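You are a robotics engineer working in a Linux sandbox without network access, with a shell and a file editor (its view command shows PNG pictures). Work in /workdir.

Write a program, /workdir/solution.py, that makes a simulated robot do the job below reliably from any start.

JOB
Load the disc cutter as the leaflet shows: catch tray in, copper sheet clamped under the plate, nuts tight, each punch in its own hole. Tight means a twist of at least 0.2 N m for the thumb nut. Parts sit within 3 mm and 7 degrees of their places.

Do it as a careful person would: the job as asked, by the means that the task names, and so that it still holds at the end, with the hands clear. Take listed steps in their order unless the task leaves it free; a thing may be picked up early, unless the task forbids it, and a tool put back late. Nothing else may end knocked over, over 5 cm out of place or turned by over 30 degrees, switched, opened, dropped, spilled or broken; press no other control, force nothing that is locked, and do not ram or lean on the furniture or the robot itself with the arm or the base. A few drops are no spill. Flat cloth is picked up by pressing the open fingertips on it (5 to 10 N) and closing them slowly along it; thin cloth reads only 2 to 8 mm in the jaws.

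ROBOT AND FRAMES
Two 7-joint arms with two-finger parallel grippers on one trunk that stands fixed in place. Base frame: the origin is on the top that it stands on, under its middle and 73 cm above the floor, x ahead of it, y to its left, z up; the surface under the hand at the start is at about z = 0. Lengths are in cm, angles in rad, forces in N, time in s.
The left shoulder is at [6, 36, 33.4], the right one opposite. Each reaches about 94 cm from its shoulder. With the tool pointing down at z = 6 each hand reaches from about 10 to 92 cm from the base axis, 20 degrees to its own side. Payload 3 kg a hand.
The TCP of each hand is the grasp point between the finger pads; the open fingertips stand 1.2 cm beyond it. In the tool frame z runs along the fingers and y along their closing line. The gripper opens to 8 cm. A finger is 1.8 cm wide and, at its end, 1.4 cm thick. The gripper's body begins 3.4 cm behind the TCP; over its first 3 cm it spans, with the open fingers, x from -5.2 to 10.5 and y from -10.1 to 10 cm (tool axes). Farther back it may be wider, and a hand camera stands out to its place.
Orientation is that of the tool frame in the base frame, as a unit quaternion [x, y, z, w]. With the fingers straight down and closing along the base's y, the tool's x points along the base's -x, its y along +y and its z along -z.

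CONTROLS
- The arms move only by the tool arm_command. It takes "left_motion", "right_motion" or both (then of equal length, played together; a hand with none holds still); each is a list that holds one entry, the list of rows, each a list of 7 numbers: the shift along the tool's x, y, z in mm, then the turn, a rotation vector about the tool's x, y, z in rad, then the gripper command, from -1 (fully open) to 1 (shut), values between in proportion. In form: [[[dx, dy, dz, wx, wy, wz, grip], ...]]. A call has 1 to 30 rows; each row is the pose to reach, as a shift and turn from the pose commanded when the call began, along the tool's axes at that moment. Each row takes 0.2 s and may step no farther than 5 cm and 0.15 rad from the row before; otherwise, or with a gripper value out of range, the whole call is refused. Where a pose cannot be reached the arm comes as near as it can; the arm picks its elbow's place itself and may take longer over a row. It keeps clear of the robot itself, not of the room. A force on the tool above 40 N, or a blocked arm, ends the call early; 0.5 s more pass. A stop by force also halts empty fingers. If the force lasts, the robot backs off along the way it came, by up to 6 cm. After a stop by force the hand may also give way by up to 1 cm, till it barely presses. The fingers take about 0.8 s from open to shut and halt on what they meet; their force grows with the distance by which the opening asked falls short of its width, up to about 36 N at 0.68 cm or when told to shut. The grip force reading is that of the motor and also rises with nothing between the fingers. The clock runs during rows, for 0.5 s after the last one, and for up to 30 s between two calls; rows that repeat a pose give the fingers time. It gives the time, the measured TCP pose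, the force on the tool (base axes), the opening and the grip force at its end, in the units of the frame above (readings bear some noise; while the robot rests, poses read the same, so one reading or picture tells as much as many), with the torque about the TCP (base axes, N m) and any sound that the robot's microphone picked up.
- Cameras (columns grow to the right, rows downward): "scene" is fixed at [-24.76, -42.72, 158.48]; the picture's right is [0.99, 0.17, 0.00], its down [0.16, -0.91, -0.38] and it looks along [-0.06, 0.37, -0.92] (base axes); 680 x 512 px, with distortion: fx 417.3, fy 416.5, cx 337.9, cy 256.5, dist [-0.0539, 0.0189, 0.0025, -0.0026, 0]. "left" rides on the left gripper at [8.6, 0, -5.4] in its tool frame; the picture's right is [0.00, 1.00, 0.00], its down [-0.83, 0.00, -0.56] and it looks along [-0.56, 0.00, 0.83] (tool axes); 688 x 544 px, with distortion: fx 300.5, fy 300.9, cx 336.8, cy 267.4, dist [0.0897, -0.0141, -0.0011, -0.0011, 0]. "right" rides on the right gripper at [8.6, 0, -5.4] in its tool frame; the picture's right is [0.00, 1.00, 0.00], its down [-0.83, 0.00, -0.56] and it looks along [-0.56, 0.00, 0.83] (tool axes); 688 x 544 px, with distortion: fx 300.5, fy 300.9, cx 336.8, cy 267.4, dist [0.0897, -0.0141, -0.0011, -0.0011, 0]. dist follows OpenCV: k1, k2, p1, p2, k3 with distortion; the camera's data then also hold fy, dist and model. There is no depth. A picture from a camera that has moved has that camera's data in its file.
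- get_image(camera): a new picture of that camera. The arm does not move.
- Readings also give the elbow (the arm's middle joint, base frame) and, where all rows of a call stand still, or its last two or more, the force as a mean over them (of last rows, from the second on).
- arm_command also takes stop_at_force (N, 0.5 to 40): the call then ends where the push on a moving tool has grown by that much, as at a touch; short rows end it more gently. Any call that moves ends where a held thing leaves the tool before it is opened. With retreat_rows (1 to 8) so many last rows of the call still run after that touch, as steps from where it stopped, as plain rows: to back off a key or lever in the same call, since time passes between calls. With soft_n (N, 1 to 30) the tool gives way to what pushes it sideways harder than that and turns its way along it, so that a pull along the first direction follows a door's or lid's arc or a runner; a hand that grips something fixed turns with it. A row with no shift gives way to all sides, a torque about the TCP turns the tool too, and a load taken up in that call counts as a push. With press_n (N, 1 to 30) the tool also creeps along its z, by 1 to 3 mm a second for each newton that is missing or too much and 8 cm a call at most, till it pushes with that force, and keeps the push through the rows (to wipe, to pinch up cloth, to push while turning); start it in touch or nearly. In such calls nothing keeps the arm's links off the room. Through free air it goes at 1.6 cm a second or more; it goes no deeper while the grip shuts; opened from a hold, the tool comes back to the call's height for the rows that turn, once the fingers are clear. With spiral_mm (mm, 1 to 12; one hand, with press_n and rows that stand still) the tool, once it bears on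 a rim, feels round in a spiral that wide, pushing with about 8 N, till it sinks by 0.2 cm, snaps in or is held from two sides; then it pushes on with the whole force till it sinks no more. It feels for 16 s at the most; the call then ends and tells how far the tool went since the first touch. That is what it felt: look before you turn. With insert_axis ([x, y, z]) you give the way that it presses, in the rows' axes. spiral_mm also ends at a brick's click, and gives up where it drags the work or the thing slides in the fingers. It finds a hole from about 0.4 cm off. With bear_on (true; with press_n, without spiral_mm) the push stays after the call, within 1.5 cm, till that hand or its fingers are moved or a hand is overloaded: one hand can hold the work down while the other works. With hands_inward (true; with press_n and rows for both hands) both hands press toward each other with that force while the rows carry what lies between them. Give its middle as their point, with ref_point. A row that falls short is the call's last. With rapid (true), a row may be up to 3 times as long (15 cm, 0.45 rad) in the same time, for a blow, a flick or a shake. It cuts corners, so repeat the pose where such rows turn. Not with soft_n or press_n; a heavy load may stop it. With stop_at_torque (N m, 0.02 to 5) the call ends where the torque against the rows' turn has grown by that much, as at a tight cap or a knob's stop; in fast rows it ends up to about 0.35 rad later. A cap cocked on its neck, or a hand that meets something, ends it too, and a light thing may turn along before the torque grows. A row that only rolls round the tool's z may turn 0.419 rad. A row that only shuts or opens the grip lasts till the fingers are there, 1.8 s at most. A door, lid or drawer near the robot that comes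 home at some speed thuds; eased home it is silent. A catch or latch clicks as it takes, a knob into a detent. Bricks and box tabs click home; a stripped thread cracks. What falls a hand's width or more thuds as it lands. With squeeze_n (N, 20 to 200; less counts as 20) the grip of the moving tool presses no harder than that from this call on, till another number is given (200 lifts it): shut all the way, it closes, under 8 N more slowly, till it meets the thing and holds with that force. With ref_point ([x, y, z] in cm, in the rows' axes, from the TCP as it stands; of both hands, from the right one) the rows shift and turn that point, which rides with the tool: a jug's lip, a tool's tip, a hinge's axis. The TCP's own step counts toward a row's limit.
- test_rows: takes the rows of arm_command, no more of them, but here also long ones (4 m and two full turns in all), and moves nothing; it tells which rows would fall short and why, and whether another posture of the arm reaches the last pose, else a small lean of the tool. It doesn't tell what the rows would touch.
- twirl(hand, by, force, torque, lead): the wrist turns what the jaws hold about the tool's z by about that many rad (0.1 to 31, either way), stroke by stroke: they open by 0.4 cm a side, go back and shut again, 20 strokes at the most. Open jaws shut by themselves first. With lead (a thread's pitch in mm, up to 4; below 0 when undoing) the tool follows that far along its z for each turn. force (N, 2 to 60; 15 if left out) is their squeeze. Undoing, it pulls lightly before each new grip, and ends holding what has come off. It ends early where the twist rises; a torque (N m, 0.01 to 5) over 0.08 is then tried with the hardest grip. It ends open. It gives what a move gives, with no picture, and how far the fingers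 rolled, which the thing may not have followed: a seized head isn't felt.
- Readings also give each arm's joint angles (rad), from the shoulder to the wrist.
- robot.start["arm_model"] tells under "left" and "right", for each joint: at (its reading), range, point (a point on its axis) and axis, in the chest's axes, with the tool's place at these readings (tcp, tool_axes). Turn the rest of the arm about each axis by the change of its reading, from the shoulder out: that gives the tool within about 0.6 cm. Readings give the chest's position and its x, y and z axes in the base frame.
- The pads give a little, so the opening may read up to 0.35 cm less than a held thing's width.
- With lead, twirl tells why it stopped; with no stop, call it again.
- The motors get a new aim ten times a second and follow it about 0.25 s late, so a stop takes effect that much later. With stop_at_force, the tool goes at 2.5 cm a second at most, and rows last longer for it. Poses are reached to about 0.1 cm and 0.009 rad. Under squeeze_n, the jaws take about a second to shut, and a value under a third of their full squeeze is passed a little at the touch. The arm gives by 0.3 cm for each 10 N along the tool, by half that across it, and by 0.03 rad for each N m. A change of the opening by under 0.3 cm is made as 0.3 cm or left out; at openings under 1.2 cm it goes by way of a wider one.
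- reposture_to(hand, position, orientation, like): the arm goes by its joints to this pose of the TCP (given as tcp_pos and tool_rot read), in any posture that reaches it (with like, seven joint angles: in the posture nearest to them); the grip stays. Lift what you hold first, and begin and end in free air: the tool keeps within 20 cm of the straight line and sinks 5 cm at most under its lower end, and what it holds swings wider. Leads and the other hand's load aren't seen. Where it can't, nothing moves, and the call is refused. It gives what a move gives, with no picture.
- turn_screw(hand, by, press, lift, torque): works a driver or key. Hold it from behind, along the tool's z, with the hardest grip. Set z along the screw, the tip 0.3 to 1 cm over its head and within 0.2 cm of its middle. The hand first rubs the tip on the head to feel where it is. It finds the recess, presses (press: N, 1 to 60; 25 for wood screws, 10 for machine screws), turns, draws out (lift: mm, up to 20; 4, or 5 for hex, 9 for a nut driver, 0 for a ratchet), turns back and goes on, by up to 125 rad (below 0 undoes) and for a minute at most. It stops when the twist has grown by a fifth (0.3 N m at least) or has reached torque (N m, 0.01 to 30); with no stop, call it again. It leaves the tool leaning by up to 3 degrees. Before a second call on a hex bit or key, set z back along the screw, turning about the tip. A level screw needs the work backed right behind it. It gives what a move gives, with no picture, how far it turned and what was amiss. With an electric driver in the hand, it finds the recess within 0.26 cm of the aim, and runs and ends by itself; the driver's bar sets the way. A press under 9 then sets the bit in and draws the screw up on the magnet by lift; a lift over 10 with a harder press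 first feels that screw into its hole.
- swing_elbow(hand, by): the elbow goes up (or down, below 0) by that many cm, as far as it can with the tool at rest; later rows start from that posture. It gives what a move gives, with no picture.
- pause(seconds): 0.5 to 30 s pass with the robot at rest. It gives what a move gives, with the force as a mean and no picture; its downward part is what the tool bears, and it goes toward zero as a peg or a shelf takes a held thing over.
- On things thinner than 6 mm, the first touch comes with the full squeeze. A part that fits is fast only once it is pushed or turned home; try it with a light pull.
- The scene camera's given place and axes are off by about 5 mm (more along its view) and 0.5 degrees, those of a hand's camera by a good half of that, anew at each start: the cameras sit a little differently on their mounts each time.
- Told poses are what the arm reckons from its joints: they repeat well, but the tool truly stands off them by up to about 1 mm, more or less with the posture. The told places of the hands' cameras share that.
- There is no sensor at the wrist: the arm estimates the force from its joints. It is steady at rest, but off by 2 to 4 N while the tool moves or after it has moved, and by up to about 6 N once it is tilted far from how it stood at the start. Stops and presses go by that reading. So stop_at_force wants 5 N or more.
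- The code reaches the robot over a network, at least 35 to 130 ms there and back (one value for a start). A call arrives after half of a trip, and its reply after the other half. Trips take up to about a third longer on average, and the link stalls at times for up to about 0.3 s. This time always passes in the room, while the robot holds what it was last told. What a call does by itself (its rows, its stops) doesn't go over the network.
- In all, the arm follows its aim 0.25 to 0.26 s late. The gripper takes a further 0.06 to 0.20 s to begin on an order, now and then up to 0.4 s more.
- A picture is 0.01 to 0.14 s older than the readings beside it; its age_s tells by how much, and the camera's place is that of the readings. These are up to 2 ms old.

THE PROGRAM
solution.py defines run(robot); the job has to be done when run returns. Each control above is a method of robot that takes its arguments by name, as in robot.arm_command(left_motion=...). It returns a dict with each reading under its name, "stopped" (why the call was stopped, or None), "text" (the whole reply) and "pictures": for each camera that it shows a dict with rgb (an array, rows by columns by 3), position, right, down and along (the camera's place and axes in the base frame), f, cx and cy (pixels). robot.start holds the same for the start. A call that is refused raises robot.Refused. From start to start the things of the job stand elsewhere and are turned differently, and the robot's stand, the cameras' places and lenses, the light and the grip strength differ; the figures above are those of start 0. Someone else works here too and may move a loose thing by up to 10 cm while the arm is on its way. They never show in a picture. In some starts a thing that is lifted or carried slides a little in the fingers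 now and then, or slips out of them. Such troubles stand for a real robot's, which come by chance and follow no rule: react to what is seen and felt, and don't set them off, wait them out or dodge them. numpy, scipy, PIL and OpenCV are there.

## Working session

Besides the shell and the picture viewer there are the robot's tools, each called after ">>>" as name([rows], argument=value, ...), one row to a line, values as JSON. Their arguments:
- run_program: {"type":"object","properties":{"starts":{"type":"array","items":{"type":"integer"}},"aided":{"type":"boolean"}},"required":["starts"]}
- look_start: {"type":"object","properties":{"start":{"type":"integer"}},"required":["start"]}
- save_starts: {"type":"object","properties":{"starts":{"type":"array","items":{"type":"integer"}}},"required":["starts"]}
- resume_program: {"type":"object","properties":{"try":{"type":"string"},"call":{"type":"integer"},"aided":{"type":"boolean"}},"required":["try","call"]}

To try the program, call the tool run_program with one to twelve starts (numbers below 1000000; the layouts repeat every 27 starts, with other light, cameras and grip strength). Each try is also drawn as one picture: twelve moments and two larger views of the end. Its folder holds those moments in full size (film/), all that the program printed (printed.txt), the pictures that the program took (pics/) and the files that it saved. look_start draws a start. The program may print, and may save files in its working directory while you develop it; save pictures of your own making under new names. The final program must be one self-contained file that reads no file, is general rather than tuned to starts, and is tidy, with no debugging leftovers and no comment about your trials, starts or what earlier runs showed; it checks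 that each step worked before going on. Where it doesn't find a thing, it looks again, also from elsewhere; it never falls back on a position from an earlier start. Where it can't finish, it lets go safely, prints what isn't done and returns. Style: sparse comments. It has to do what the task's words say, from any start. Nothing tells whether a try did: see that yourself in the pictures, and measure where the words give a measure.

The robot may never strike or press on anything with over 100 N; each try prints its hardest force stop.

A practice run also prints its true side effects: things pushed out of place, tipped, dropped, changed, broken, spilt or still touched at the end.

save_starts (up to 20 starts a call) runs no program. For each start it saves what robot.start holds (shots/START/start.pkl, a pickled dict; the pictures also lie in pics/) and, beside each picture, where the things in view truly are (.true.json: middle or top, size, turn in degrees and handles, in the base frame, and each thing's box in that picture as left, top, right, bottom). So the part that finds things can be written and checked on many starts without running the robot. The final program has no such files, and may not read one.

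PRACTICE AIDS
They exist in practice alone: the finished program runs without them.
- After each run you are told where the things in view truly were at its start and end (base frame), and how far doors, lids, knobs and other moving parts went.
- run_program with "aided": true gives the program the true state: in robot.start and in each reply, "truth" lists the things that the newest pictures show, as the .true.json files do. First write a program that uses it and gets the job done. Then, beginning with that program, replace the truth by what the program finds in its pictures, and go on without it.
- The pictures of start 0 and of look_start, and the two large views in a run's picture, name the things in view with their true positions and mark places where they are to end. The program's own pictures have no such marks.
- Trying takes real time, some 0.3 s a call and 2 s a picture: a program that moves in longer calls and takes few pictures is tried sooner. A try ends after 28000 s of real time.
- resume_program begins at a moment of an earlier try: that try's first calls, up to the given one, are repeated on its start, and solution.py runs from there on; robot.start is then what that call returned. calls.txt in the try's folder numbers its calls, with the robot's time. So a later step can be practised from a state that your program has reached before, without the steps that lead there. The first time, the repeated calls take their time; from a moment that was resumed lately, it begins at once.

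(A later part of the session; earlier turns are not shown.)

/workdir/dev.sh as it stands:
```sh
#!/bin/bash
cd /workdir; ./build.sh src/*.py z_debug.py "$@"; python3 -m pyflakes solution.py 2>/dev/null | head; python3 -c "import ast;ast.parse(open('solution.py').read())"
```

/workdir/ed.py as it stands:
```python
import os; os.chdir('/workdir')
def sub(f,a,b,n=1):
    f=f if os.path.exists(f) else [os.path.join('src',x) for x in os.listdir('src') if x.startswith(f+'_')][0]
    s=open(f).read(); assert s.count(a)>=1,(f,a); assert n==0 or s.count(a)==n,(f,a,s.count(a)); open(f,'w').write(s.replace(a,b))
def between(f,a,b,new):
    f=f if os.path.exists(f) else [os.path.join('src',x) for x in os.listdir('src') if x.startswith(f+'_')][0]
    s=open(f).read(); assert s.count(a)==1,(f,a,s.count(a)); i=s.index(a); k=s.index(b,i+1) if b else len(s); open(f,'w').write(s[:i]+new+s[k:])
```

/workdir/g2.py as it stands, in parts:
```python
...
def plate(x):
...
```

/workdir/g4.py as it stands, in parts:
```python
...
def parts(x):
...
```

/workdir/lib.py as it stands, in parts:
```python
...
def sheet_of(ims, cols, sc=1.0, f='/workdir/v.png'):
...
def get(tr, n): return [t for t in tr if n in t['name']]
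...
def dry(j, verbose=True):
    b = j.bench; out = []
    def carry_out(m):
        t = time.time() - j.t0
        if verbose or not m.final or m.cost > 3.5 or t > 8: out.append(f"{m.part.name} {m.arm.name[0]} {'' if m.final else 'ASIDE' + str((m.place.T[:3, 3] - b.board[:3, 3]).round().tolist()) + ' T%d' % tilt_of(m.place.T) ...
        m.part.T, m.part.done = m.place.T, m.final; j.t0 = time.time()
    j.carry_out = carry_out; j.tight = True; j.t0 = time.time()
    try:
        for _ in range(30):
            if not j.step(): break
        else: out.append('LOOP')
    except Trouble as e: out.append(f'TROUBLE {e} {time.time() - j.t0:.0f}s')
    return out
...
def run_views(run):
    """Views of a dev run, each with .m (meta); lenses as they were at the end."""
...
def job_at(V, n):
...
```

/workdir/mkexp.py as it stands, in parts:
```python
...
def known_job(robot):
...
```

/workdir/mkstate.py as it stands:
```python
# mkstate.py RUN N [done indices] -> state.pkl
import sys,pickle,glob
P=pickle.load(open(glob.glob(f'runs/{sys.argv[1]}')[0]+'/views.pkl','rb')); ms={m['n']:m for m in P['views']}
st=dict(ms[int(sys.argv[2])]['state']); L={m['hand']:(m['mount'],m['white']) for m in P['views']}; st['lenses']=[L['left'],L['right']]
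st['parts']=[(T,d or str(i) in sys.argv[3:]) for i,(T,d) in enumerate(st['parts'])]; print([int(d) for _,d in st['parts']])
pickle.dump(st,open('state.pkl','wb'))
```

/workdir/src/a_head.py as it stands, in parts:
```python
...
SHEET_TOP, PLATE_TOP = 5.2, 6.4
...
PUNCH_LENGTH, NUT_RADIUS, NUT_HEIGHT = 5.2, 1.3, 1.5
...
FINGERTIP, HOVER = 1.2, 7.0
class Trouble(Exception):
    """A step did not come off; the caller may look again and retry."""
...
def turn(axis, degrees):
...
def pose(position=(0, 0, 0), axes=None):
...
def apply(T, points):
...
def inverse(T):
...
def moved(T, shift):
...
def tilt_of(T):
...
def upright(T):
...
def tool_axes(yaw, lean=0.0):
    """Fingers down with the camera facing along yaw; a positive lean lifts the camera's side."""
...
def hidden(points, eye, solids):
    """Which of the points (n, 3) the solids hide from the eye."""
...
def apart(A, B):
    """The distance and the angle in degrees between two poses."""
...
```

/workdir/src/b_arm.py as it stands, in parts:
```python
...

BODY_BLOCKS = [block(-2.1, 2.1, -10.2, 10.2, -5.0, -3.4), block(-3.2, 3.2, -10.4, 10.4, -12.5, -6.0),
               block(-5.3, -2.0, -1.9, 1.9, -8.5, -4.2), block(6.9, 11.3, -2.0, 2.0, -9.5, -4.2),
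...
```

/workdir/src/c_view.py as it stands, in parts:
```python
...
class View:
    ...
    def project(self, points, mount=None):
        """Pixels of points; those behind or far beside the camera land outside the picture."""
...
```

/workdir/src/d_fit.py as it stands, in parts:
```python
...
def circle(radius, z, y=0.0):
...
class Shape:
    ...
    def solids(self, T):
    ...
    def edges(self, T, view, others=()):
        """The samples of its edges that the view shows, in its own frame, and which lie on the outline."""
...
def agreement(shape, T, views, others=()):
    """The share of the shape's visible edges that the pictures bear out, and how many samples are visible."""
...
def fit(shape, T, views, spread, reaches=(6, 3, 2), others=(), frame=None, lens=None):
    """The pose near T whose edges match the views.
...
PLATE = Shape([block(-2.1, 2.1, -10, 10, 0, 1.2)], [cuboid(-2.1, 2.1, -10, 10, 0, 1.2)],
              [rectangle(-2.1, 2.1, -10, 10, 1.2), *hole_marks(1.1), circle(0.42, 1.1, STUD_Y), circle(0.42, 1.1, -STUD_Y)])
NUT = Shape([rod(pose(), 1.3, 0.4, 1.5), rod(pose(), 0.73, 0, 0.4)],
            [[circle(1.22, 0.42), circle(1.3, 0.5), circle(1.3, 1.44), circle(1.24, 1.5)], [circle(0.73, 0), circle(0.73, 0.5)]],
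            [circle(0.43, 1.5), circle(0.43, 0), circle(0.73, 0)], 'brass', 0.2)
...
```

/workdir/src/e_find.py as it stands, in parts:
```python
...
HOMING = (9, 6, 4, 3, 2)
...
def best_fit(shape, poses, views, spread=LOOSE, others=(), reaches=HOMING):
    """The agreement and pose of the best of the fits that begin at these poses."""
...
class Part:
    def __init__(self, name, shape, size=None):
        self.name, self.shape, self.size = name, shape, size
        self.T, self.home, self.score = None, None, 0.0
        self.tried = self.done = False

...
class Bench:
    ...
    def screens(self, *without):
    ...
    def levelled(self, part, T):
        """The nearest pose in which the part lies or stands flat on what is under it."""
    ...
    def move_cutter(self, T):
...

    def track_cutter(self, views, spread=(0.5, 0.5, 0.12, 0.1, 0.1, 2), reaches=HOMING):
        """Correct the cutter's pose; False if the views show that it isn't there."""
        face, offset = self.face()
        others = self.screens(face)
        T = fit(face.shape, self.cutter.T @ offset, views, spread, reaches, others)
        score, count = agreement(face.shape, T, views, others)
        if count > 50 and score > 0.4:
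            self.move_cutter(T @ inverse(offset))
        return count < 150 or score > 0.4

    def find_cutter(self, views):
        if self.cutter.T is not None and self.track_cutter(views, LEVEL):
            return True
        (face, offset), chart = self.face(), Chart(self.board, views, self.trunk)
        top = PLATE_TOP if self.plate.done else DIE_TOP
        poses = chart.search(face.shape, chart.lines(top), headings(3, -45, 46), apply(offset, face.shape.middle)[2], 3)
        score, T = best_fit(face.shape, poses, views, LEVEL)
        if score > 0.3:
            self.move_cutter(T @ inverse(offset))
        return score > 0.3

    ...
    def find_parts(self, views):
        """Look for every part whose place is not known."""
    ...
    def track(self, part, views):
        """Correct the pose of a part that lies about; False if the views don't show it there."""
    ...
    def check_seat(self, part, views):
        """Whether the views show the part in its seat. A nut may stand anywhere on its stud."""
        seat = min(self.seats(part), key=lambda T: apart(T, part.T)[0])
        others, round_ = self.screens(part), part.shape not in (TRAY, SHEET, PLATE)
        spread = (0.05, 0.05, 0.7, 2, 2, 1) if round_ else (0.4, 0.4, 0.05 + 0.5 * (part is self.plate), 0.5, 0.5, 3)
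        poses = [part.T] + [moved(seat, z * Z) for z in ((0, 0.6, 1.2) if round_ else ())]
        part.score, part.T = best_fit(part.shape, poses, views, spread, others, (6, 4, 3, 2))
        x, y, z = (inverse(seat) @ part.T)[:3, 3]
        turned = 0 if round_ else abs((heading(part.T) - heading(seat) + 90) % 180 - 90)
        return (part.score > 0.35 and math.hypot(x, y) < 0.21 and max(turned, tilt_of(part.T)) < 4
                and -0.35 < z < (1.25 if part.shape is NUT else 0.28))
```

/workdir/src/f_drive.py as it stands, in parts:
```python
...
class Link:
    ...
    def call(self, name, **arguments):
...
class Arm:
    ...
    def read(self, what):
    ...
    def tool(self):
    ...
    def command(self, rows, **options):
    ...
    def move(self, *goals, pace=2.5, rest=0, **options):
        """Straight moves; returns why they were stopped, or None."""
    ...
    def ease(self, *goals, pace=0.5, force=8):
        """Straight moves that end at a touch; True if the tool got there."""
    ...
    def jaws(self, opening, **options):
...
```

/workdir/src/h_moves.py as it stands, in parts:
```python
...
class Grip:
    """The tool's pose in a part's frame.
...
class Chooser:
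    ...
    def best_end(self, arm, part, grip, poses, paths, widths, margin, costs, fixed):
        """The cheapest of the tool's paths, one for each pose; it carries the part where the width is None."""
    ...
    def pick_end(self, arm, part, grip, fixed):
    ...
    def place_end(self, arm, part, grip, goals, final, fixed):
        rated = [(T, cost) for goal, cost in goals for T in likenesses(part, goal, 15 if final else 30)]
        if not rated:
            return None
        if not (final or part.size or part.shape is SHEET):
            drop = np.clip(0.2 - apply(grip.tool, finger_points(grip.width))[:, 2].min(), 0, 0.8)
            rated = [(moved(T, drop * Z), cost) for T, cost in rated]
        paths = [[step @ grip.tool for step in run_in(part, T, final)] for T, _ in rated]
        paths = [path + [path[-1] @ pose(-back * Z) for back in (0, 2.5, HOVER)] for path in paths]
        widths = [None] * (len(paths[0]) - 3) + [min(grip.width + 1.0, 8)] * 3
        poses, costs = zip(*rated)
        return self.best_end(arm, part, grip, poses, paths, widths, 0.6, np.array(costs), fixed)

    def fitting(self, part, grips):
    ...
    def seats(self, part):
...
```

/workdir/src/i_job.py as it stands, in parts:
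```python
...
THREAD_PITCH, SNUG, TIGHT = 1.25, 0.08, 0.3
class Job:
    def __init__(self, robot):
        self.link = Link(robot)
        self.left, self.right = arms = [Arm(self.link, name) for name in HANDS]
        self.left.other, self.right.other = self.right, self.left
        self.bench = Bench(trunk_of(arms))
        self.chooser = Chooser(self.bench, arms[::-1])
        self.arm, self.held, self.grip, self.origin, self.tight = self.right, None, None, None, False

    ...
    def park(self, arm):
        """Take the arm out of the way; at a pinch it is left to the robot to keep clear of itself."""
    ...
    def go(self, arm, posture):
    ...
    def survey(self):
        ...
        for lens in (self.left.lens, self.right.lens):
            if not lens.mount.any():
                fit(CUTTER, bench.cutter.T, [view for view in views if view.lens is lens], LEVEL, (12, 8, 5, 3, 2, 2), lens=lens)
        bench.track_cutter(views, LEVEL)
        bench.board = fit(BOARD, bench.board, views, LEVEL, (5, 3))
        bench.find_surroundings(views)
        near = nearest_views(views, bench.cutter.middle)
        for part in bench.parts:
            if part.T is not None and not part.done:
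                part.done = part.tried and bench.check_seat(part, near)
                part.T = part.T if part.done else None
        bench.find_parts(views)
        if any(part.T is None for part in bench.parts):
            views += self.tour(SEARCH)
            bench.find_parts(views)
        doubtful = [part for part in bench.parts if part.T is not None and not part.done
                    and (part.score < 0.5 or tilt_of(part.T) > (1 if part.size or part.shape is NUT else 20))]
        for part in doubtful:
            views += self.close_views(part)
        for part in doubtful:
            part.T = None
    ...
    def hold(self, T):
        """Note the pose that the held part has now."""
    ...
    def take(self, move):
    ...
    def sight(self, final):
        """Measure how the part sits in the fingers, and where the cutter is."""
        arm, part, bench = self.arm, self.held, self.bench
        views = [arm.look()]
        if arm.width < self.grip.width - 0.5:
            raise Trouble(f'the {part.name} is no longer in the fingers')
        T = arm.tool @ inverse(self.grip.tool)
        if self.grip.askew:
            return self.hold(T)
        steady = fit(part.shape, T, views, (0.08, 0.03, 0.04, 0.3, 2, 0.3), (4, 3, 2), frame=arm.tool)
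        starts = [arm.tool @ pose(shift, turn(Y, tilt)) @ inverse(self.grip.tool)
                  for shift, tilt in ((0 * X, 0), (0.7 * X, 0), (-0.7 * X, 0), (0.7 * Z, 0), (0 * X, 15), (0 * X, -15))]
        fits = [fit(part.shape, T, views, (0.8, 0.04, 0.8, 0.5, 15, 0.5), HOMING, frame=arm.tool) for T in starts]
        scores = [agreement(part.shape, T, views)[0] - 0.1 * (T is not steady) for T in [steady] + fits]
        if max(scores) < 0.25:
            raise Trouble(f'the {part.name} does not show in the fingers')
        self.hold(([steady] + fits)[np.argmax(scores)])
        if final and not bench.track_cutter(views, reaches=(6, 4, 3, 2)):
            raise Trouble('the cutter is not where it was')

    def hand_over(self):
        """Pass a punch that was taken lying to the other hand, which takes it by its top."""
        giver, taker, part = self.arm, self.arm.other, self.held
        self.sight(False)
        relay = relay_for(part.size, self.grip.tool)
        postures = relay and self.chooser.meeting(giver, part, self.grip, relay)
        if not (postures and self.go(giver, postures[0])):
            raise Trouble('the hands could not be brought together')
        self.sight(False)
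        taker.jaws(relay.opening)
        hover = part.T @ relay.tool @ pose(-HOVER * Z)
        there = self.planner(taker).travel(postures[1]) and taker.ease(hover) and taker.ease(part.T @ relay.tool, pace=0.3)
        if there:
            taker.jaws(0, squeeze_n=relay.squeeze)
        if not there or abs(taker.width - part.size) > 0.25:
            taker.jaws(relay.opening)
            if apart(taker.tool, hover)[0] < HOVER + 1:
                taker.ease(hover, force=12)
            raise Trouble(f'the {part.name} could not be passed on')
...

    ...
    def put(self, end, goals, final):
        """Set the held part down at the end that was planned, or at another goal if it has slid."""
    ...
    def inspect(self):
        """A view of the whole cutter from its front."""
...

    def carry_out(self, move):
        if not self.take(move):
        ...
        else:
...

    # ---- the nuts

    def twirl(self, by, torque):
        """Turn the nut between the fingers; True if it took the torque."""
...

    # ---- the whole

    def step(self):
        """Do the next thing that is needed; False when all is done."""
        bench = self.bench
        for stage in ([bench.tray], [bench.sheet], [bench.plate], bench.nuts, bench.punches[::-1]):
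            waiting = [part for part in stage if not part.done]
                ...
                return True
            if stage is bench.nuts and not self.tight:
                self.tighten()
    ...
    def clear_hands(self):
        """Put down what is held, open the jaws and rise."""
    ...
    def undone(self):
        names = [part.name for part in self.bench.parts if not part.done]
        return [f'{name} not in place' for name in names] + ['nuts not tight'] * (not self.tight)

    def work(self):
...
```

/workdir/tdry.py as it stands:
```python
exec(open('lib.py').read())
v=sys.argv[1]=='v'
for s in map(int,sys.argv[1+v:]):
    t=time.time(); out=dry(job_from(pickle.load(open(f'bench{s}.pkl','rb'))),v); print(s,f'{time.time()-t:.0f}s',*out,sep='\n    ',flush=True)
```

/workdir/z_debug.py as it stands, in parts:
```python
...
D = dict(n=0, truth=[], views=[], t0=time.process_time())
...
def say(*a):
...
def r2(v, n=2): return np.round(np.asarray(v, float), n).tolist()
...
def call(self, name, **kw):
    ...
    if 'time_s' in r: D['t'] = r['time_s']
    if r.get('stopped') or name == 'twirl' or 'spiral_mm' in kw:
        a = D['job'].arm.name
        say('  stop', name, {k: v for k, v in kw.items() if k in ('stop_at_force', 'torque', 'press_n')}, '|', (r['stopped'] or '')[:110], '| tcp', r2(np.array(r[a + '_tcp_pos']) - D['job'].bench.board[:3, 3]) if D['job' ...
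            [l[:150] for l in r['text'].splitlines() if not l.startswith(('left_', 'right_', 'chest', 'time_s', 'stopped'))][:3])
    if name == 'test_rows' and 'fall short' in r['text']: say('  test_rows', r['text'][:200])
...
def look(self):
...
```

```bash
cd /workdir && cat > t.py <<'EOF'
exec(open('lib.py').read())
V = run_views('021_start7')
ims=[]
for n in (120,147,150,163):
    v=V[n]; j=job_at(V,n); b=j.bench
    p=b.parts[v.m['held']]; p.T=v.tool@inverse(v.m['grip'])
    im=cv2.resize(v.rgb,None,fx=1.3,fy=1.3,interpolation=cv2.INTER_CUBIC)
    for sh,T,o,c in ((p.shape,p.T,b.screens(p),(255,0,0)),(PLATE,b.cutter.T@pose(SHEET_TOP*Z),b.screens(b.plate),(0,255,255))):
        e,_=sh.edges(T,v,o); print(n,agreement(sh,T,[v],o))
        for u in v.project(apply(T,e[:,0])): cv2.circle(im,tuple(((u+.5)*1.3-.5).round().astype(int).tolist()),1,c,-1)
    ims.append(im[::-1,::-1][:,150:750])
sheet_of(ims,4,0.8)
EOF
python3 t.py
```

```text
120 (np.float64(0.5031508380067456), 13)
120 (np.float64(0.6201989106657321), 196)
147 (np.float64(0.6097857377954056), 36)
147 (np.float64(0.8549824306987011), 301)
150 (np.float64(0.5868705434980929), 7)
150 (np.float64(0.7940131697014399), 159)
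163 (np.float64(0.4869847066616898), 8)
163 (np.float64(0.9032057639900924), 183)
```

View /workdir/v.png

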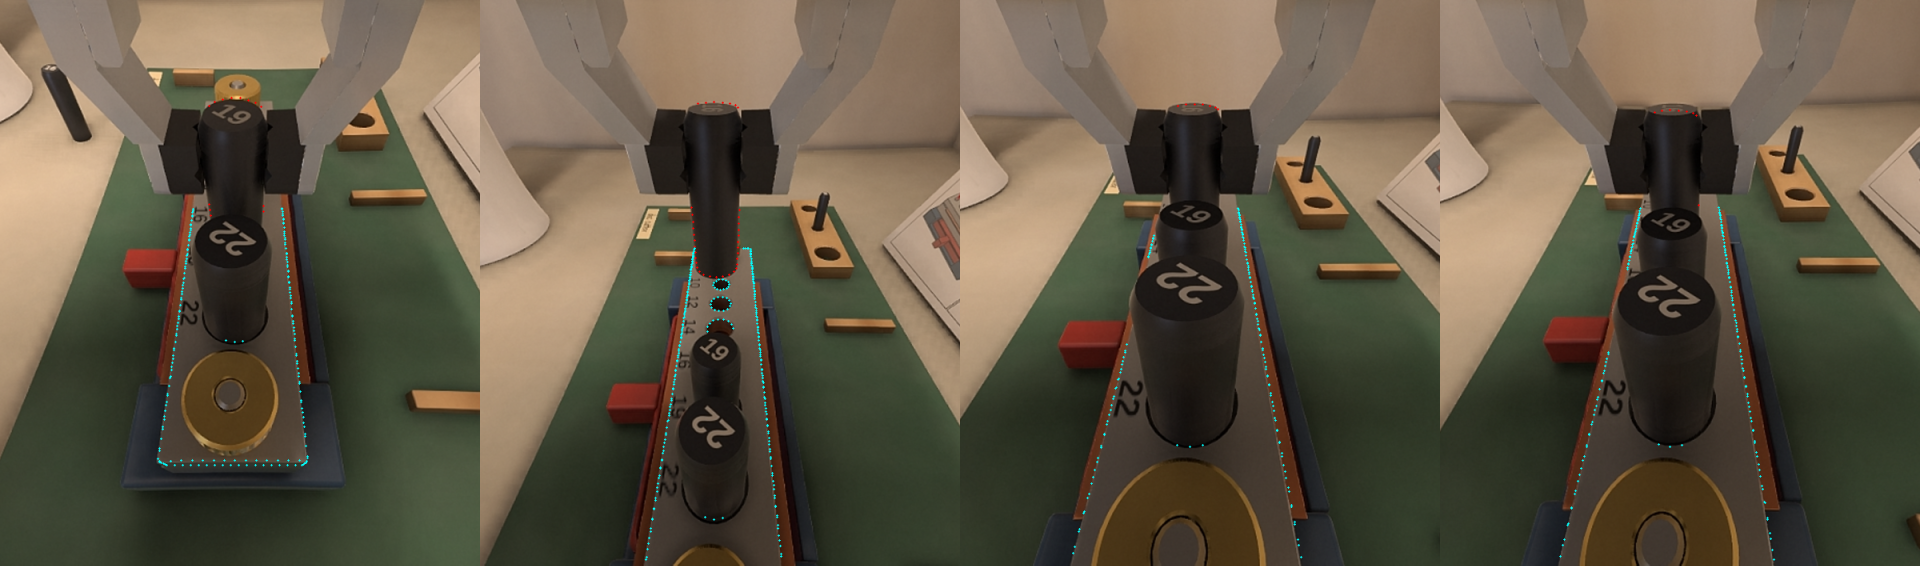

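```bash
cd /workdir && python3 - <<'EOF'
from ed import *
between('i', "        T = arm.tool @ inverse(self.grip.tool)\n        if self.grip.askew:", "    def hand_over(self):", '''        self.hold(arm.tool @ inverse(self.grip.tool))
        others = bench.screens(part)
        if not self.grip.askew and agreement(part.shape, part.T, views, others)[1] > 20:
            fits = [fit(part.shape, part.T, views, (0.06, 0.03, 0.04, 0.3, 1.5, 0.3), (4, 3, 2), others, arm.tool)]
            for shift, tilt in ((0 * X, 0), (0.7 * X, 0), (-0.7 * X, 0), (0.7 * Z, 0), (0 * X, 15), (0 * X, -15)):
                slid = arm.tool @ pose(shift, turn(Y, tilt)) @ inverse(self.grip.tool)
                fits.append(fit(part.shape, slid, views, (0.8, 0.04, 0.8, 0.5, 15, 0.5), HOMING, others, arm.tool))
            share, count = np.array([agreement(part.shape, T, views, others) for T in fits]).T
            scores = share * np.minimum(count / max(0.8 * count[0], 20), 1) - 0.1 * (np.arange(len(fits)) > 0)
            if scores.max() < 0.25:
                raise Trouble(f'the {part.name} does not show in the fingers')
            self.hold(fits[scores.argmax()])
        if final and not bench.track_cutter(views):
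            raise Trouble('the cutter is not where it was')

''')
between('e', "    def track_cutter(self, views", "    def find_cutter", '''    def track_cutter(self, views, spread=(0.5, 0.5, 0.12, 0.1, 0.1, 2)):
        """Correct the cutter's pose; False if the views show that it isn't there."""
        face, offset = self.face()
        others, known = self.screens(face), self.cutter.T @ offset
        T = fit(face.shape, known, views, np.minimum(spread, (0.12, 0.12, 0.08, 1, 1, 0.4)), (4, 3, 2), others)
        score, count = agreement(face.shape, T, views, others)
        far_score, far = best_fit(face.shape, [known], views, spread, others)
        if far_score > score + 0.05:
            score, T = far_score, far
        if count > 50 and score > 0.4:
            self.move_cutter(T @ inverse(offset))
        return count < 110 or score > 0.4

''')
sub('i', "bench.nuts, bench.punches[::-1])", "bench.nuts, bench.punches)")
sub('h', """        poses, costs = zip(*rated)
        return self.best_end(arm, part, grip, poses, paths, widths, 0.6, np.array(costs), fixed)
""", """        poses, costs = map(np.array, zip(*rated))
        if final and part.size:
            seated = [solid for other in self.bench.punches if other.done for solid in other.solids()]
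            costs = costs + [2 * hidden(T[None, :3, 3] + 2 * Z, apply(T @ grip.tool, CAMERA) + 2 * Z, seated)[0] for T in poses]
        return self.best_end(arm, part, grip, poses, paths, widths, 0.6, costs, fixed)
""")
sub('b', "BODY_BLOCKS = [", "CAMERA = (8.6, 0, -5.4)\nBODY_BLOCKS = [")
EOF
python3 mkstate.py 021_start7 68; sed -n '60,70p' runs/021_start7/calls.txt | tr '\n' ';'; tail -2 runs/021_start7/calls.txt; grep -n "957\." runs/021_start7/calls.txt
cat > x4.py <<'EOF'
def _run(robot):
    j = known_job(robot); b = j.bench; arm = j.right; nut = b.nuts[0]
    grip = Grip(pose(1.6 * Z, tool_axes(0)), 2.6, play=1.4)
    end = j.chooser.pick_end(arm, nut, grip, b.parts); j.go(arm, end.posture); arm.jaws(4, squeeze_n=200)
    arm.ease(pose(nut.T[:3, 3] * [1, 1, 0] + 8.0 * Z, end.T[:3, :3] @ grip.tool[:3, :3]))
    def rep(tag, look=False):
        r = j.link.reading; s = f"{tag} Tz {arm.read('ft_torque')[2]:.2f} F{r2(arm.read('contact_force'), 1)} ff{arm.read('finger_force')} roll {math.degrees(math.atan2(-arm.tool[1, 0], -arm.tool[0, 0])):.1f} {(r['stopped'] or '')[:50]} {[l for l in r['text'].splitlines() if 'sound' in l or 'crack' in l]}"
        if look:
            j.link.call('get_image', camera=arm.name); s += str([(t['name'][:5], t['yaw']) for t in D['truth'] if t['name'] in ('thumb nut', 'disc cutter base')])
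        say(s)
    def roll(a, n=1, **k): arm.command([[0, 0, 0, 0, 0, a * (i + 1) / n, 1] for i in range(n)], **k)
    rep('open', True); arm.jaws(0); rep('shut')
    for i in range(10): roll(-0.01); rep('undo', i % 3 == 0)
    roll(-0.3, 3); rep('undo .3', True)
    roll(0.9, 30, stop_at_torque=0.3); rep('tight .3', True)
    for i in range(14): roll(0.01); rep('more', i % 3 == 0)
    roll(0.3, 15); rep('more .3', True)
    for i in range(12): roll(-0.02); rep('undo', i % 3 == 0)
    arm.jaws(4)
EOF
python3 mkexp.py state.pkl x4.py
```

```text
60 108.9 s reposture_to;61 109.7 s arm_command;62 109.8 s get_image;63 120.6 s reposture_to;64 124.1 s reposture_to;65 124.2 s test_rows;66 125.7 s arm_command;67 126.5 s arm_command;68 126.5 s get_image;69 130.2 s arm_command;70 130.9 s arm_command;387 1091.6 s arm_command
388 1091.6 s get_imageTraceback (most recent call last):
  File "/workdir/mkstate.py", line 4, in <module>
    st=dict(ms[int(sys.argv[2])]['state']); L={m['hand']:(m['mount'],m['white']) for m in P['views']}; st['lenses']=[L['left'],L['right']]
                                                                                                                     ~^^^^^^^^
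KeyError: 'left'
```

```bash
cd /workdir && sed -i "s/st\['lenses'\]=\[L\['left'\],L\['right'\]\]/old=pickle.load(open('state.pkl','rb'))['lenses']; st['lenses']=[L.get('left',old[0]),L.get('right',old[1])]/" mkstate.py && python3 mkstate.py 021_start7 68 && python3 mkexp.py state.pkl x4.py; sed -n '293p' runs/021_start7/calls.txt
```

```text
[1, 1, 1, 1, 1, 0, 0, 0, 0, 0, 0]
293 956.9 s get_image
```

>>> resume_program(try="021_start7", call=293, aided=true)

```text
start 7: the program ran to its end; ended at 1002 s after 62 calls; force stops 0; side effects: none; picture: runs/022_start7/film.png
truly, at the start (base frame, cm): catch tray middle [27.2, -7.4, 1.8], turned -180.0 degrees; copper sheet middle [29.0, 34.1, 2.2], turned -90.0 degrees; guide plate middle [44.1, 14.1, 2.3], turned -90.0 degrees; ten millimetre punch middle [43.6, 34.1, 3.5], turned -90.0 degrees; twelve millimetre punch middle [43.6, -1.3, 3.5], turned -90.0 degrees; fourteen millimetre punch middle [20.7, 2.3, 0.7], turned 90.0 degrees; sixteen millimetre punch middle [19.5, 30.6, 2.6], turned -13.0 degrees; twenty-two millimetre punch middle [25.6, 15.7, 3.5], turned 125.0 degrees; thumb nut middle [48.6, 40.3, 0.9], turned -80.0 degrees; thumb nut middle [18.9, 20.6, 0.8], turned -98.0 degrees; leaflet middle [61.3, 13.5, 13.3], turned -88.0 degrees; disc cutter base middle [33.6, 14.1, 4.5], turned -90.0 degrees; green work board middle [35.6, 14.1, 1.2], turned -90.0 degrees
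truly, at the end (base frame, cm): catch tray middle [32.0, 14.1, 2.2], turned -90.0 degrees; copper sheet middle [33.6, 14.1, 5.2], turned -90.0 degrees; guide plate middle [33.6, 14.1, 5.8], turned -90.0 degrees; ten millimetre punch middle [43.6, 34.1, 3.5], turned -90.0 degrees; twelve millimetre punch middle [43.6, -1.3, 3.5], turned -90.0 degrees; fourteen millimetre punch middle [20.7, 2.3, 0.7], turned 90.0 degrees; sixteen millimetre punch middle [19.5, 30.6, 2.6], turned -13.0 degrees; nineteen millimetre punch middle [39.4, -10.7, 3.5], turned -51.0 degrees; twenty-two millimetre punch middle [12.1, 9.7, 2.6], turned -161.0 degrees; thumb nut middle [33.6, 22.7, 7.2], turned -106.0 degrees; thumb nut middle [33.5, 5.5, 7.2], turned 176.0 degrees; disc cutter base middle [33.6, 14.1, 4.5], turned -90.0 degrees; green work board middle [35.6, 14.1, 1.2], turned -90.0 degrees; leaflet middle [61.3, 13.5, 13.3], turned -88.0 degrees; blue cloth middle [45.1, -31.8, 1.6], its own corners [[49.8, -41.9, 0.5], [44.6, -32.2, 0.1], [36.0, -20.8, 0.1], [51.8, -33.8, 0.1]], 26% lying open
62 calls 0 pictures 1002.4 s, cpu 1
```

```bash
cd /workdir; cut -d']' -f2- runs/022_start7/log.txt | cut -c1-170
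```

```text
 open Tz -0.03 F[0.3, -0.5, -0.4] ff0.2 roll 105.0  [][('thumb', -106.0), ('thumb', 174.0), ('disc ', -90.0)]
 shut Tz -0.03 F[1.0, 1.0, -0.2] ff37.5 roll 104.5  []
 undo Tz -0.15 F[0.5, 0.4, 0.5] ff37.2 roll 104.5  [][('thumb', -106.0), ('thumb', 174.0), ('disc ', -90.0)]
 undo Tz -0.17 F[1.4, 0.4, -0.9] ff37.1 roll 105.3  []
 undo Tz -0.02 F[1.4, 0.2, -0.5] ff36.5 roll 106.0  []
 undo Tz -0.14 F[0.2, 0.5, 0.5] ff36.8 roll 106.6  [][('thumb', -106.0), ('thumb', 174.0), ('disc ', -90.0)]
 undo Tz -0.07 F[0.5, -0.2, 1.6] ff36.5 roll 107.5  []
 undo Tz -0.17 F[0.7, 0.0, 1.3] ff37.0 roll 107.7  []
 undo Tz -0.13 F[-0.1, -1.1, 0.9] ff36.8 roll 108.4  [][('thumb', -106.0), ('thumb', 174.0), ('disc ', -90.0)]
 undo Tz -0.16 F[-0.6, -0.9, 0.0] ff36.8 roll 108.8  []
 undo Tz -0.07 F[-1.5, -0.5, 0.4] ff36.6 roll 109.5  []
 undo Tz -0.14 F[-1.1, 0.0, 0.1] ff37.5 roll 110.0  [][('thumb', -106.0), ('thumb', 174.0), ('disc ', -90.0)]
 undo .3 Tz -0.37 F[-0.3, -1.4, -2.4] ff37.1 roll 127.1  [][('thumb', -106.0), ('thumb', 175.0), ('disc ', -90.0)]
   stop arm_command {} | stopped in row 3 (right hand): the torque grew by the amount asked; the commanded pose is now the measured one | tcp [-0.02, -8.63, 8.08] F [-2.0
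 tight .3 Tz -0.26 F[-2.0, -0.5, -1.6] ff37.7 roll 123.3 stopped in row 3 (right hand): the torque grew by  [][('thumb', -106.0), ('thumb', 175.0), ('disc ', -90.0)]
 more Tz -0.01 F[-2.5, -1.6, -0.6] ff36.8 roll 123.4  [][('thumb', -106.0), ('thumb', 175.0), ('disc ', -90.0)]
 more Tz 0.09 F[-2.1, -1.0, -1.7] ff37.0 roll 123.0  []
 more Tz 0.09 F[-2.1, -1.2, -1.4] ff37.0 roll 122.6  []
 more Tz 0.12 F[-1.8, -1.3, -1.4] ff36.8 roll 121.7  [][('thumb', -106.0), ('thumb', 175.0), ('disc ', -90.0)]
 more Tz 0.11 F[-1.4, -1.2, -1.6] ff37.2 roll 121.5  []
 more Tz 0.23 F[-1.1, 0.3, -1.9] ff36.3 roll 120.8  []
 more Tz 0.34 F[-0.6, -0.4, -1.9] ff37.0 roll 120.2  [][('thumb', -106.0), ('thumb', 175.0), ('disc ', -90.0)]
 more Tz 0.31 F[-0.9, -0.3, -2.7] ff37.2 roll 119.5  []
 more Tz 0.22 F[-3.8, 1.1, -1.6] ff36.9 roll 119.1  []
 more Tz 0.22 F[-3.2, 2.2, -2.2] ff36.6 roll 118.5  [][('thumb', -106.0), ('thumb', 175.0), ('disc ', -90.0)]
 more Tz 0.26 F[-0.9, 1.1, -2.6] ff37.0 roll 118.0  []
 more Tz 0.29 F[-0.2, -0.1, -3.0] ff36.8 roll 117.4  []
 more Tz 0.36 F[0.7, 0.9, -3.2] ff37.1 roll 116.9  [][('thumb', -106.0), ('thumb', 175.0), ('disc ', -90.0)]
 more Tz 0.38 F[0.1, 0.4, -2.9] ff37.1 roll 116.5  []
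 more .3 Tz -0.06 F[-2.0, -0.2, -1.7] ff37.2 roll 98.9  [][('thumb', -106.0), ('thumb', 174.0), ('disc ', -90.0)]
 undo Tz -0.58 F[-2.8, 0.1, -1.6] ff36.7 roll 99.2  [][('thumb', -106.0), ('thumb', 175.0), ('disc ', -90.0)]
 undo Tz -0.59 F[-2.8, 1.6, -1.9] ff37.1 roll 100.3  []
 undo Tz -0.56 F[-1.8, 2.6, -1.2] ff37.1 roll 101.2  []
 undo Tz -0.48 F[-0.9, 2.8, -0.8] ff36.9 roll 102.6  [][('thumb', -106.0), ('thumb', 175.0), ('disc ', -90.0)]
 undo Tz -0.45 F[-0.3, 1.6, -1.5] ff37.4 roll 103.6  []
 undo Tz -0.46 F[-0.2, 1.4, -1.2] ff37.0 roll 104.8  []
 undo Tz -0.37 F[-0.5, 1.0, -2.5] ff36.5 roll 106.4  [][('thumb', -106.0), ('thumb', 176.0), ('disc ', -90.0)]
 undo Tz -0.36 F[0.1, 0.1, -1.7] ff37.0 roll 107.2  []
 undo Tz -0.04 F[-1.2, -1.7, -1.4] ff36.8 roll 108.6  []
 undo Tz -0.16 F[-1.1, -0.2, -2.1] ff37.1 roll 110.0  [][('thumb', -106.0), ('thumb', 176.0), ('disc ', -90.0)]
 undo Tz -0.22 F[-1.7, -1.3, -1.1] ff36.8 roll 110.8  []
 undo Tz -0.23 F[-2.0, -2.2, -1.0] ff36.8 roll 112.0  []
 END
```

```bash
cd /workdir && python3 - <<'EOF'
from ed import *
between('i', "    def twirl(self, by, torque):", "    # ---- the whole", '''    def twirl(self, by, torque, squeeze=40):
        """Turn the nut between the fingers; True if it took the torque."""
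        arm = self.arm
        reply = self.link.call('twirl', hand=arm.name, by=by, force=squeeze, torque=torque, lead=math.copysign(THREAD_PITCH, by))
        arm.opening = arm.width
        return 'twist' in (reply['stopped'] or '')

    def rise_of(self, nut):
        """Look how high a nut stands over the plate."""
        bench, views = self.bench, [self.arm.look()]
        if not (bench.track_cutter(views) and bench.check_seat(nut, views)):
            nut.done, nut.twist = False, 0
            raise Trouble('a nut is not on its stud')
        return max(nut.T[2, 3] - bench.seats(nut)[0][2, 3], 0)

    def screw(self, nut, torque):
        """Turn a nut down its stud till it takes this torque or the fingers slip. One that is only snug is eased again."""
        bench, grip = self.bench, Grip(pose(1.6 * Z, tool_axes(0)), 2 * NUT_RADIUS, play=1.4)
        ends = [(self.chooser.pick_end(arm, nut, grip, bench.parts), arm) for arm in (self.right, self.left)]
        end, arm = min((e for e in ends if e[0]), key=lambda e: e[0].cost + (e[1] is self.left), default=(None, None))
        if end is None or not self.go(arm, end.posture):
            raise Trouble('no hand gets to a nut on its stud')
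        arm.jaws(grip.opening, squeeze_n=200)
        rise = self.rise_of(nut)
        seat = min(bench.seats(nut), key=lambda T: apart(T, nut.T)[0])
        if not arm.ease(pose(seat[:3, 3] + max(rise + 1.6, 1.8) * Z, end.T[:3, :3] @ grip.tool[:3, :3])):
            raise Trouble('the fingers did not get around a nut')
        for _ in range(1 + math.ceil((rise + 0.1) / 0.3)):
            if self.twirl(25, torque, 40 if torque == TIGHT else 15):
                break
            if arm.tool[2, 3] < seat[2, 3] + 1.6:
                arm.ease(moved(arm.tool, (seat[2, 3] + 1.9 - arm.tool[2, 3]) * Z))
        if torque < TIGHT:
            self.twirl(-3, TIGHT)
        arm.jaws(grip.opening)
        arm.ease(arm.tool @ pose(-HOVER * Z), force=12)
        if self.rise_of(nut) > 0.25:
            raise Trouble('a nut did not screw down')
        nut.twist = torque

    def tighten(self):
        """Both nuts go down before either is tight, or the plate would tip up about the sheet's end."""
        one, two = self.bench.nuts
        for nut, torque in ((two, SNUG), (one, TIGHT), (two, TIGHT)):
            if nut.twist < torque:
                self.screw(nut, torque)

''')
sub('i', "self.arm, self.held, self.grip, self.origin, self.tight = self.right, None, None, None, False", "self.arm, self.held, self.grip, self.origin = self.right, None, None, None")
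sub('i', "            if stage is bench.nuts and not self.tight:", "            if stage is bench.nuts and any(nut.twist < TIGHT for nut in stage):")
sub('i', "['nuts not tight'] * (not self.tight)", "['nuts not tight'] * any(nut.twist < TIGHT for nut in self.bench.nuts)")
sub('e', "self.T, self.home, self.score = None, None, 0.0", "self.T, self.home, self.score, self.twist = None, None, 0.0, 0.0")
sub('lib.py', "j.tight = True;", "[setattr(n, 'twist', 1) for n in b.nuts];")
between('i', "    def carry_out(self, move):", "    # ---- the nuts", '''    def confirm(self, part):
        """Check that the part is in its seat, and that those beside it have not been shifted."""
        bench, views = self.bench, self.inspect()
        if not bench.take_as_seated(part, views):
            raise Trouble(f'the {part.name} is not properly in its place')
        for other in [bench.sheet] if part is bench.plate else bench.punches if part.size else []:
            if other.done and other is not part and not bench.check_seat(other, views):
                other.done = False
                raise Trouble(f'the {other.name} has shifted')

    def carry_out(self, move):
        if not self.take(move):
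            return
        part = self.held
        part.tried = move.final
        if move.grip.relay:
            self.hand_over()
        self.put(move.place if part is move.part or not move.final else None, move.goals, move.final)
        if move.final:
            return self.confirm(part)
        part.T = self.bench.levelled(part, part.T)
        if not self.bench.track(part, [self.arm.look()]):
            raise Trouble(f'the {part.name} did not stay where it was put')

''')
sub('i', """            if part.T is not None and not part.done:
                part.done = part.tried and bench.check_seat(part, near)
                part.T = part.T if part.done else None
        bench.find_parts(views)
""", """            if part.T is not None and not part.done and not (part.tried and bench.take_as_seated(part, near)):
                part.T = None
        if bench.plate.done and not bench.sheet.done:
            bench.plate.done = bench.plate.tried = False
            bench.sheet.T, bench.sheet.score = bench.seats(bench.sheet)[0], 1.0
        bench.find_parts(views)
""")
between('e', "        return (part.score > 0.35 and math.hypot(x, y) < 0.21", None, '''        return (part.score > 0.35 and math.hypot(x, y) < (0.6 if part is self.plate else 0.22) and max(turned, tilt_of(part.T)) < 4
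                and -0.35 < z < (1.25 if part.shape is NUT else 0.28))

    def take_as_seated(self, part, views):
        """Count the part as done if it is in its seat. The plate can lie so low only with the studs in its holes."""
        seated = self.check_seat(part, views)
        if seated and part is self.plate:
            self.move_cutter(upright(part.T) @ pose((self.cutter.T[2, 3] - part.T[2, 3]) * Z))
        part.done = seated
        return seated
''')
sub('z_debug.py', "if r.get('stopped') or name == 'twirl' or 'spiral_mm' in kw:", "if r.get('stopped') or name == 'twirl' or 'spiral_mm' in kw or 'sound' in r.get('text', ''):")
sub('z_debug.py', "(r['stopped'] or '')[:110]", "(r['stopped'] or '').split(';')[0].replace('the force on the tool changed by as much as was asked', 'touch').replace('stopped in ', '')[:90]")
sub('z_debug.py', "('left_', 'right_', 'chest', 'time_s', 'stopped')", "('left_', 'right_', 'chest', 'time_s', 'stopped', 'left joints', 'right joints')")
EOF
./dev.sh; timeout 560 python3 tdry.py 0 13 26 7 2>&1 | cut -c1-150
```

```text
0
    9s
    guide plate l ASIDE[25.0, 34.0, 0.0] T0 ASKEW g[0.9, 0.0, 1.2] c2.9+1.0+2.0 y86 l0>y-0 l-0 2s
13
    9s
    guide plate r   g[-1.2, 0.0, 1.8] c2.2+2.8+0.9 y90 l0>y90 l0 0s
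26
    12s
    thumb nut r ASIDE[28.0, -29.0, 0.0] T0  g[0.0, 0.0, 1.4] c0.0+0.1+1.2 y158 l-0>y120 l0 2s
    14 mm punch r ASIDE[-13.0, -15.0, 0.0] T0 RELAY y-0 l04.3 g[-0.7, 0.0, 1.4] c3.2+0.0+0.5 y179 l12>y-120 l-0 2s
    22 mm punch r   g[0.0, 0.0, 4.3] c1.0+2.6+0.1 y135 l-15>y90 l-15 2s
7
    12s
    22 mm punch r ASIDE[-21.0, -5.0, 0.0] T0  g[0.0, 0.0, 4.3] c0.0+0.0+0.6 y107 l-0>y-180 l-0 2s
    copper sheet r   g[0.0, 2.0, 0.3] c0.4+2.0+1.2 y90 l0>y90 l0 0s
    thumb nut l   g[0.4, 0.0, 1.6] c1.4+4.1+0.1 y-4 l18>y-90 l-0 0s
    14 mm punch l  RELAY y180 l04.3 g[-0.9, 0.0, 1.2] c3.9+0.7+0.6 y180 l15>y90 l0 4s
    16 mm punch r   g[0.0, 0.0, 4.3] c1.0+2.0+0.8 y165 l-15>y90 l-15 1s
```

```bash
cd /workdir && cat > x5.py <<'EOF'
def _run(robot):
    j = known_job(robot)
    for n in j.bench.nuts: n.twist = TIGHT
    try:
        while j.step(): pass
    except Trouble as e:
        print('trouble', e); j.work()
    j.clear_hands(); j.park(j.arm); print(j.undone())
EOF
python3 mkexp.py state.pkl x5.py
```

```text
(no output)
```

>>> resume_program(try="021_start7", call=293, aided=true)

```text
start 7: the program ran to its end; ended at 1467 s after 327 calls; force stops 0; side effects: none; picture: runs/023_start7/film.png
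truly, at the start (base frame, cm): catch tray middle [27.2, -7.4, 1.8], turned -180.0 degrees; copper sheet middle [29.0, 34.1, 2.2], turned -90.0 degrees; guide plate middle [44.1, 14.1, 2.3], turned -90.0 degrees; ten millimetre punch middle [43.6, 34.1, 3.5], turned -90.0 degrees; twelve millimetre punch middle [43.6, -1.3, 3.5], turned -90.0 degrees; fourteen millimetre punch middle [20.7, 2.3, 0.7], turned 90.0 degrees; sixteen millimetre punch middle [19.5, 30.6, 2.6], turned -13.0 degrees; twenty-two millimetre punch middle [25.6, 15.7, 3.5], turned 125.0 degrees; thumb nut middle [48.6, 40.3, 0.9], turned -80.0 degrees; thumb nut middle [18.9, 20.6, 0.8], turned -98.0 degrees; leaflet middle [61.3, 13.5, 13.3], turned -88.0 degrees; disc cutter base middle [33.6, 14.1, 4.5], turned -90.0 degrees; green work board middle [35.6, 14.1, 1.2], turned -90.0 degrees
truly, at the end (base frame, cm): catch tray middle [32.1, 14.1, 2.2], turned -90.0 degrees; copper sheet middle [33.6, 14.1, 5.2], turned -90.0 degrees; guide plate middle [33.6, 14.1, 5.8], turned -90.0 degrees; ten millimetre punch middle [33.7, 20.0, 7.8], turned -135.0 degrees; twelve millimetre punch middle [33.7, 18.1, 7.8], turned -90.0 degrees; fourteen millimetre punch middle [17.1, 10.1, 0.7], turned -133.0 degrees; sixteen millimetre punch middle [19.5, 30.6, 2.6], turned -13.0 degrees; nineteen millimetre punch middle [39.4, -10.7, 3.5], turned -51.0 degrees; twenty-two millimetre punch middle [12.1, 9.7, 2.6], turned -161.0 degrees; thumb nut middle [33.6, 22.7, 7.2], turned -106.0 degrees; thumb nut middle [33.6, 5.5, 7.2], turned 174.0 degrees
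trouble the 14 mm punch is not where it was
Trouble: the 14 mm punch is not where it was.
Trouble: the 14 mm punch is not where it was.
Trouble: the 14 mm punch is not where it was.
Trouble: the 14 mm punch is not where it was.
['14 mm punch not in place', '16 mm punch not in place', '19 mm punch not in place', '22 mm punch not in place']
327 calls 86 pictures 1466.8 s, cpu 47
```

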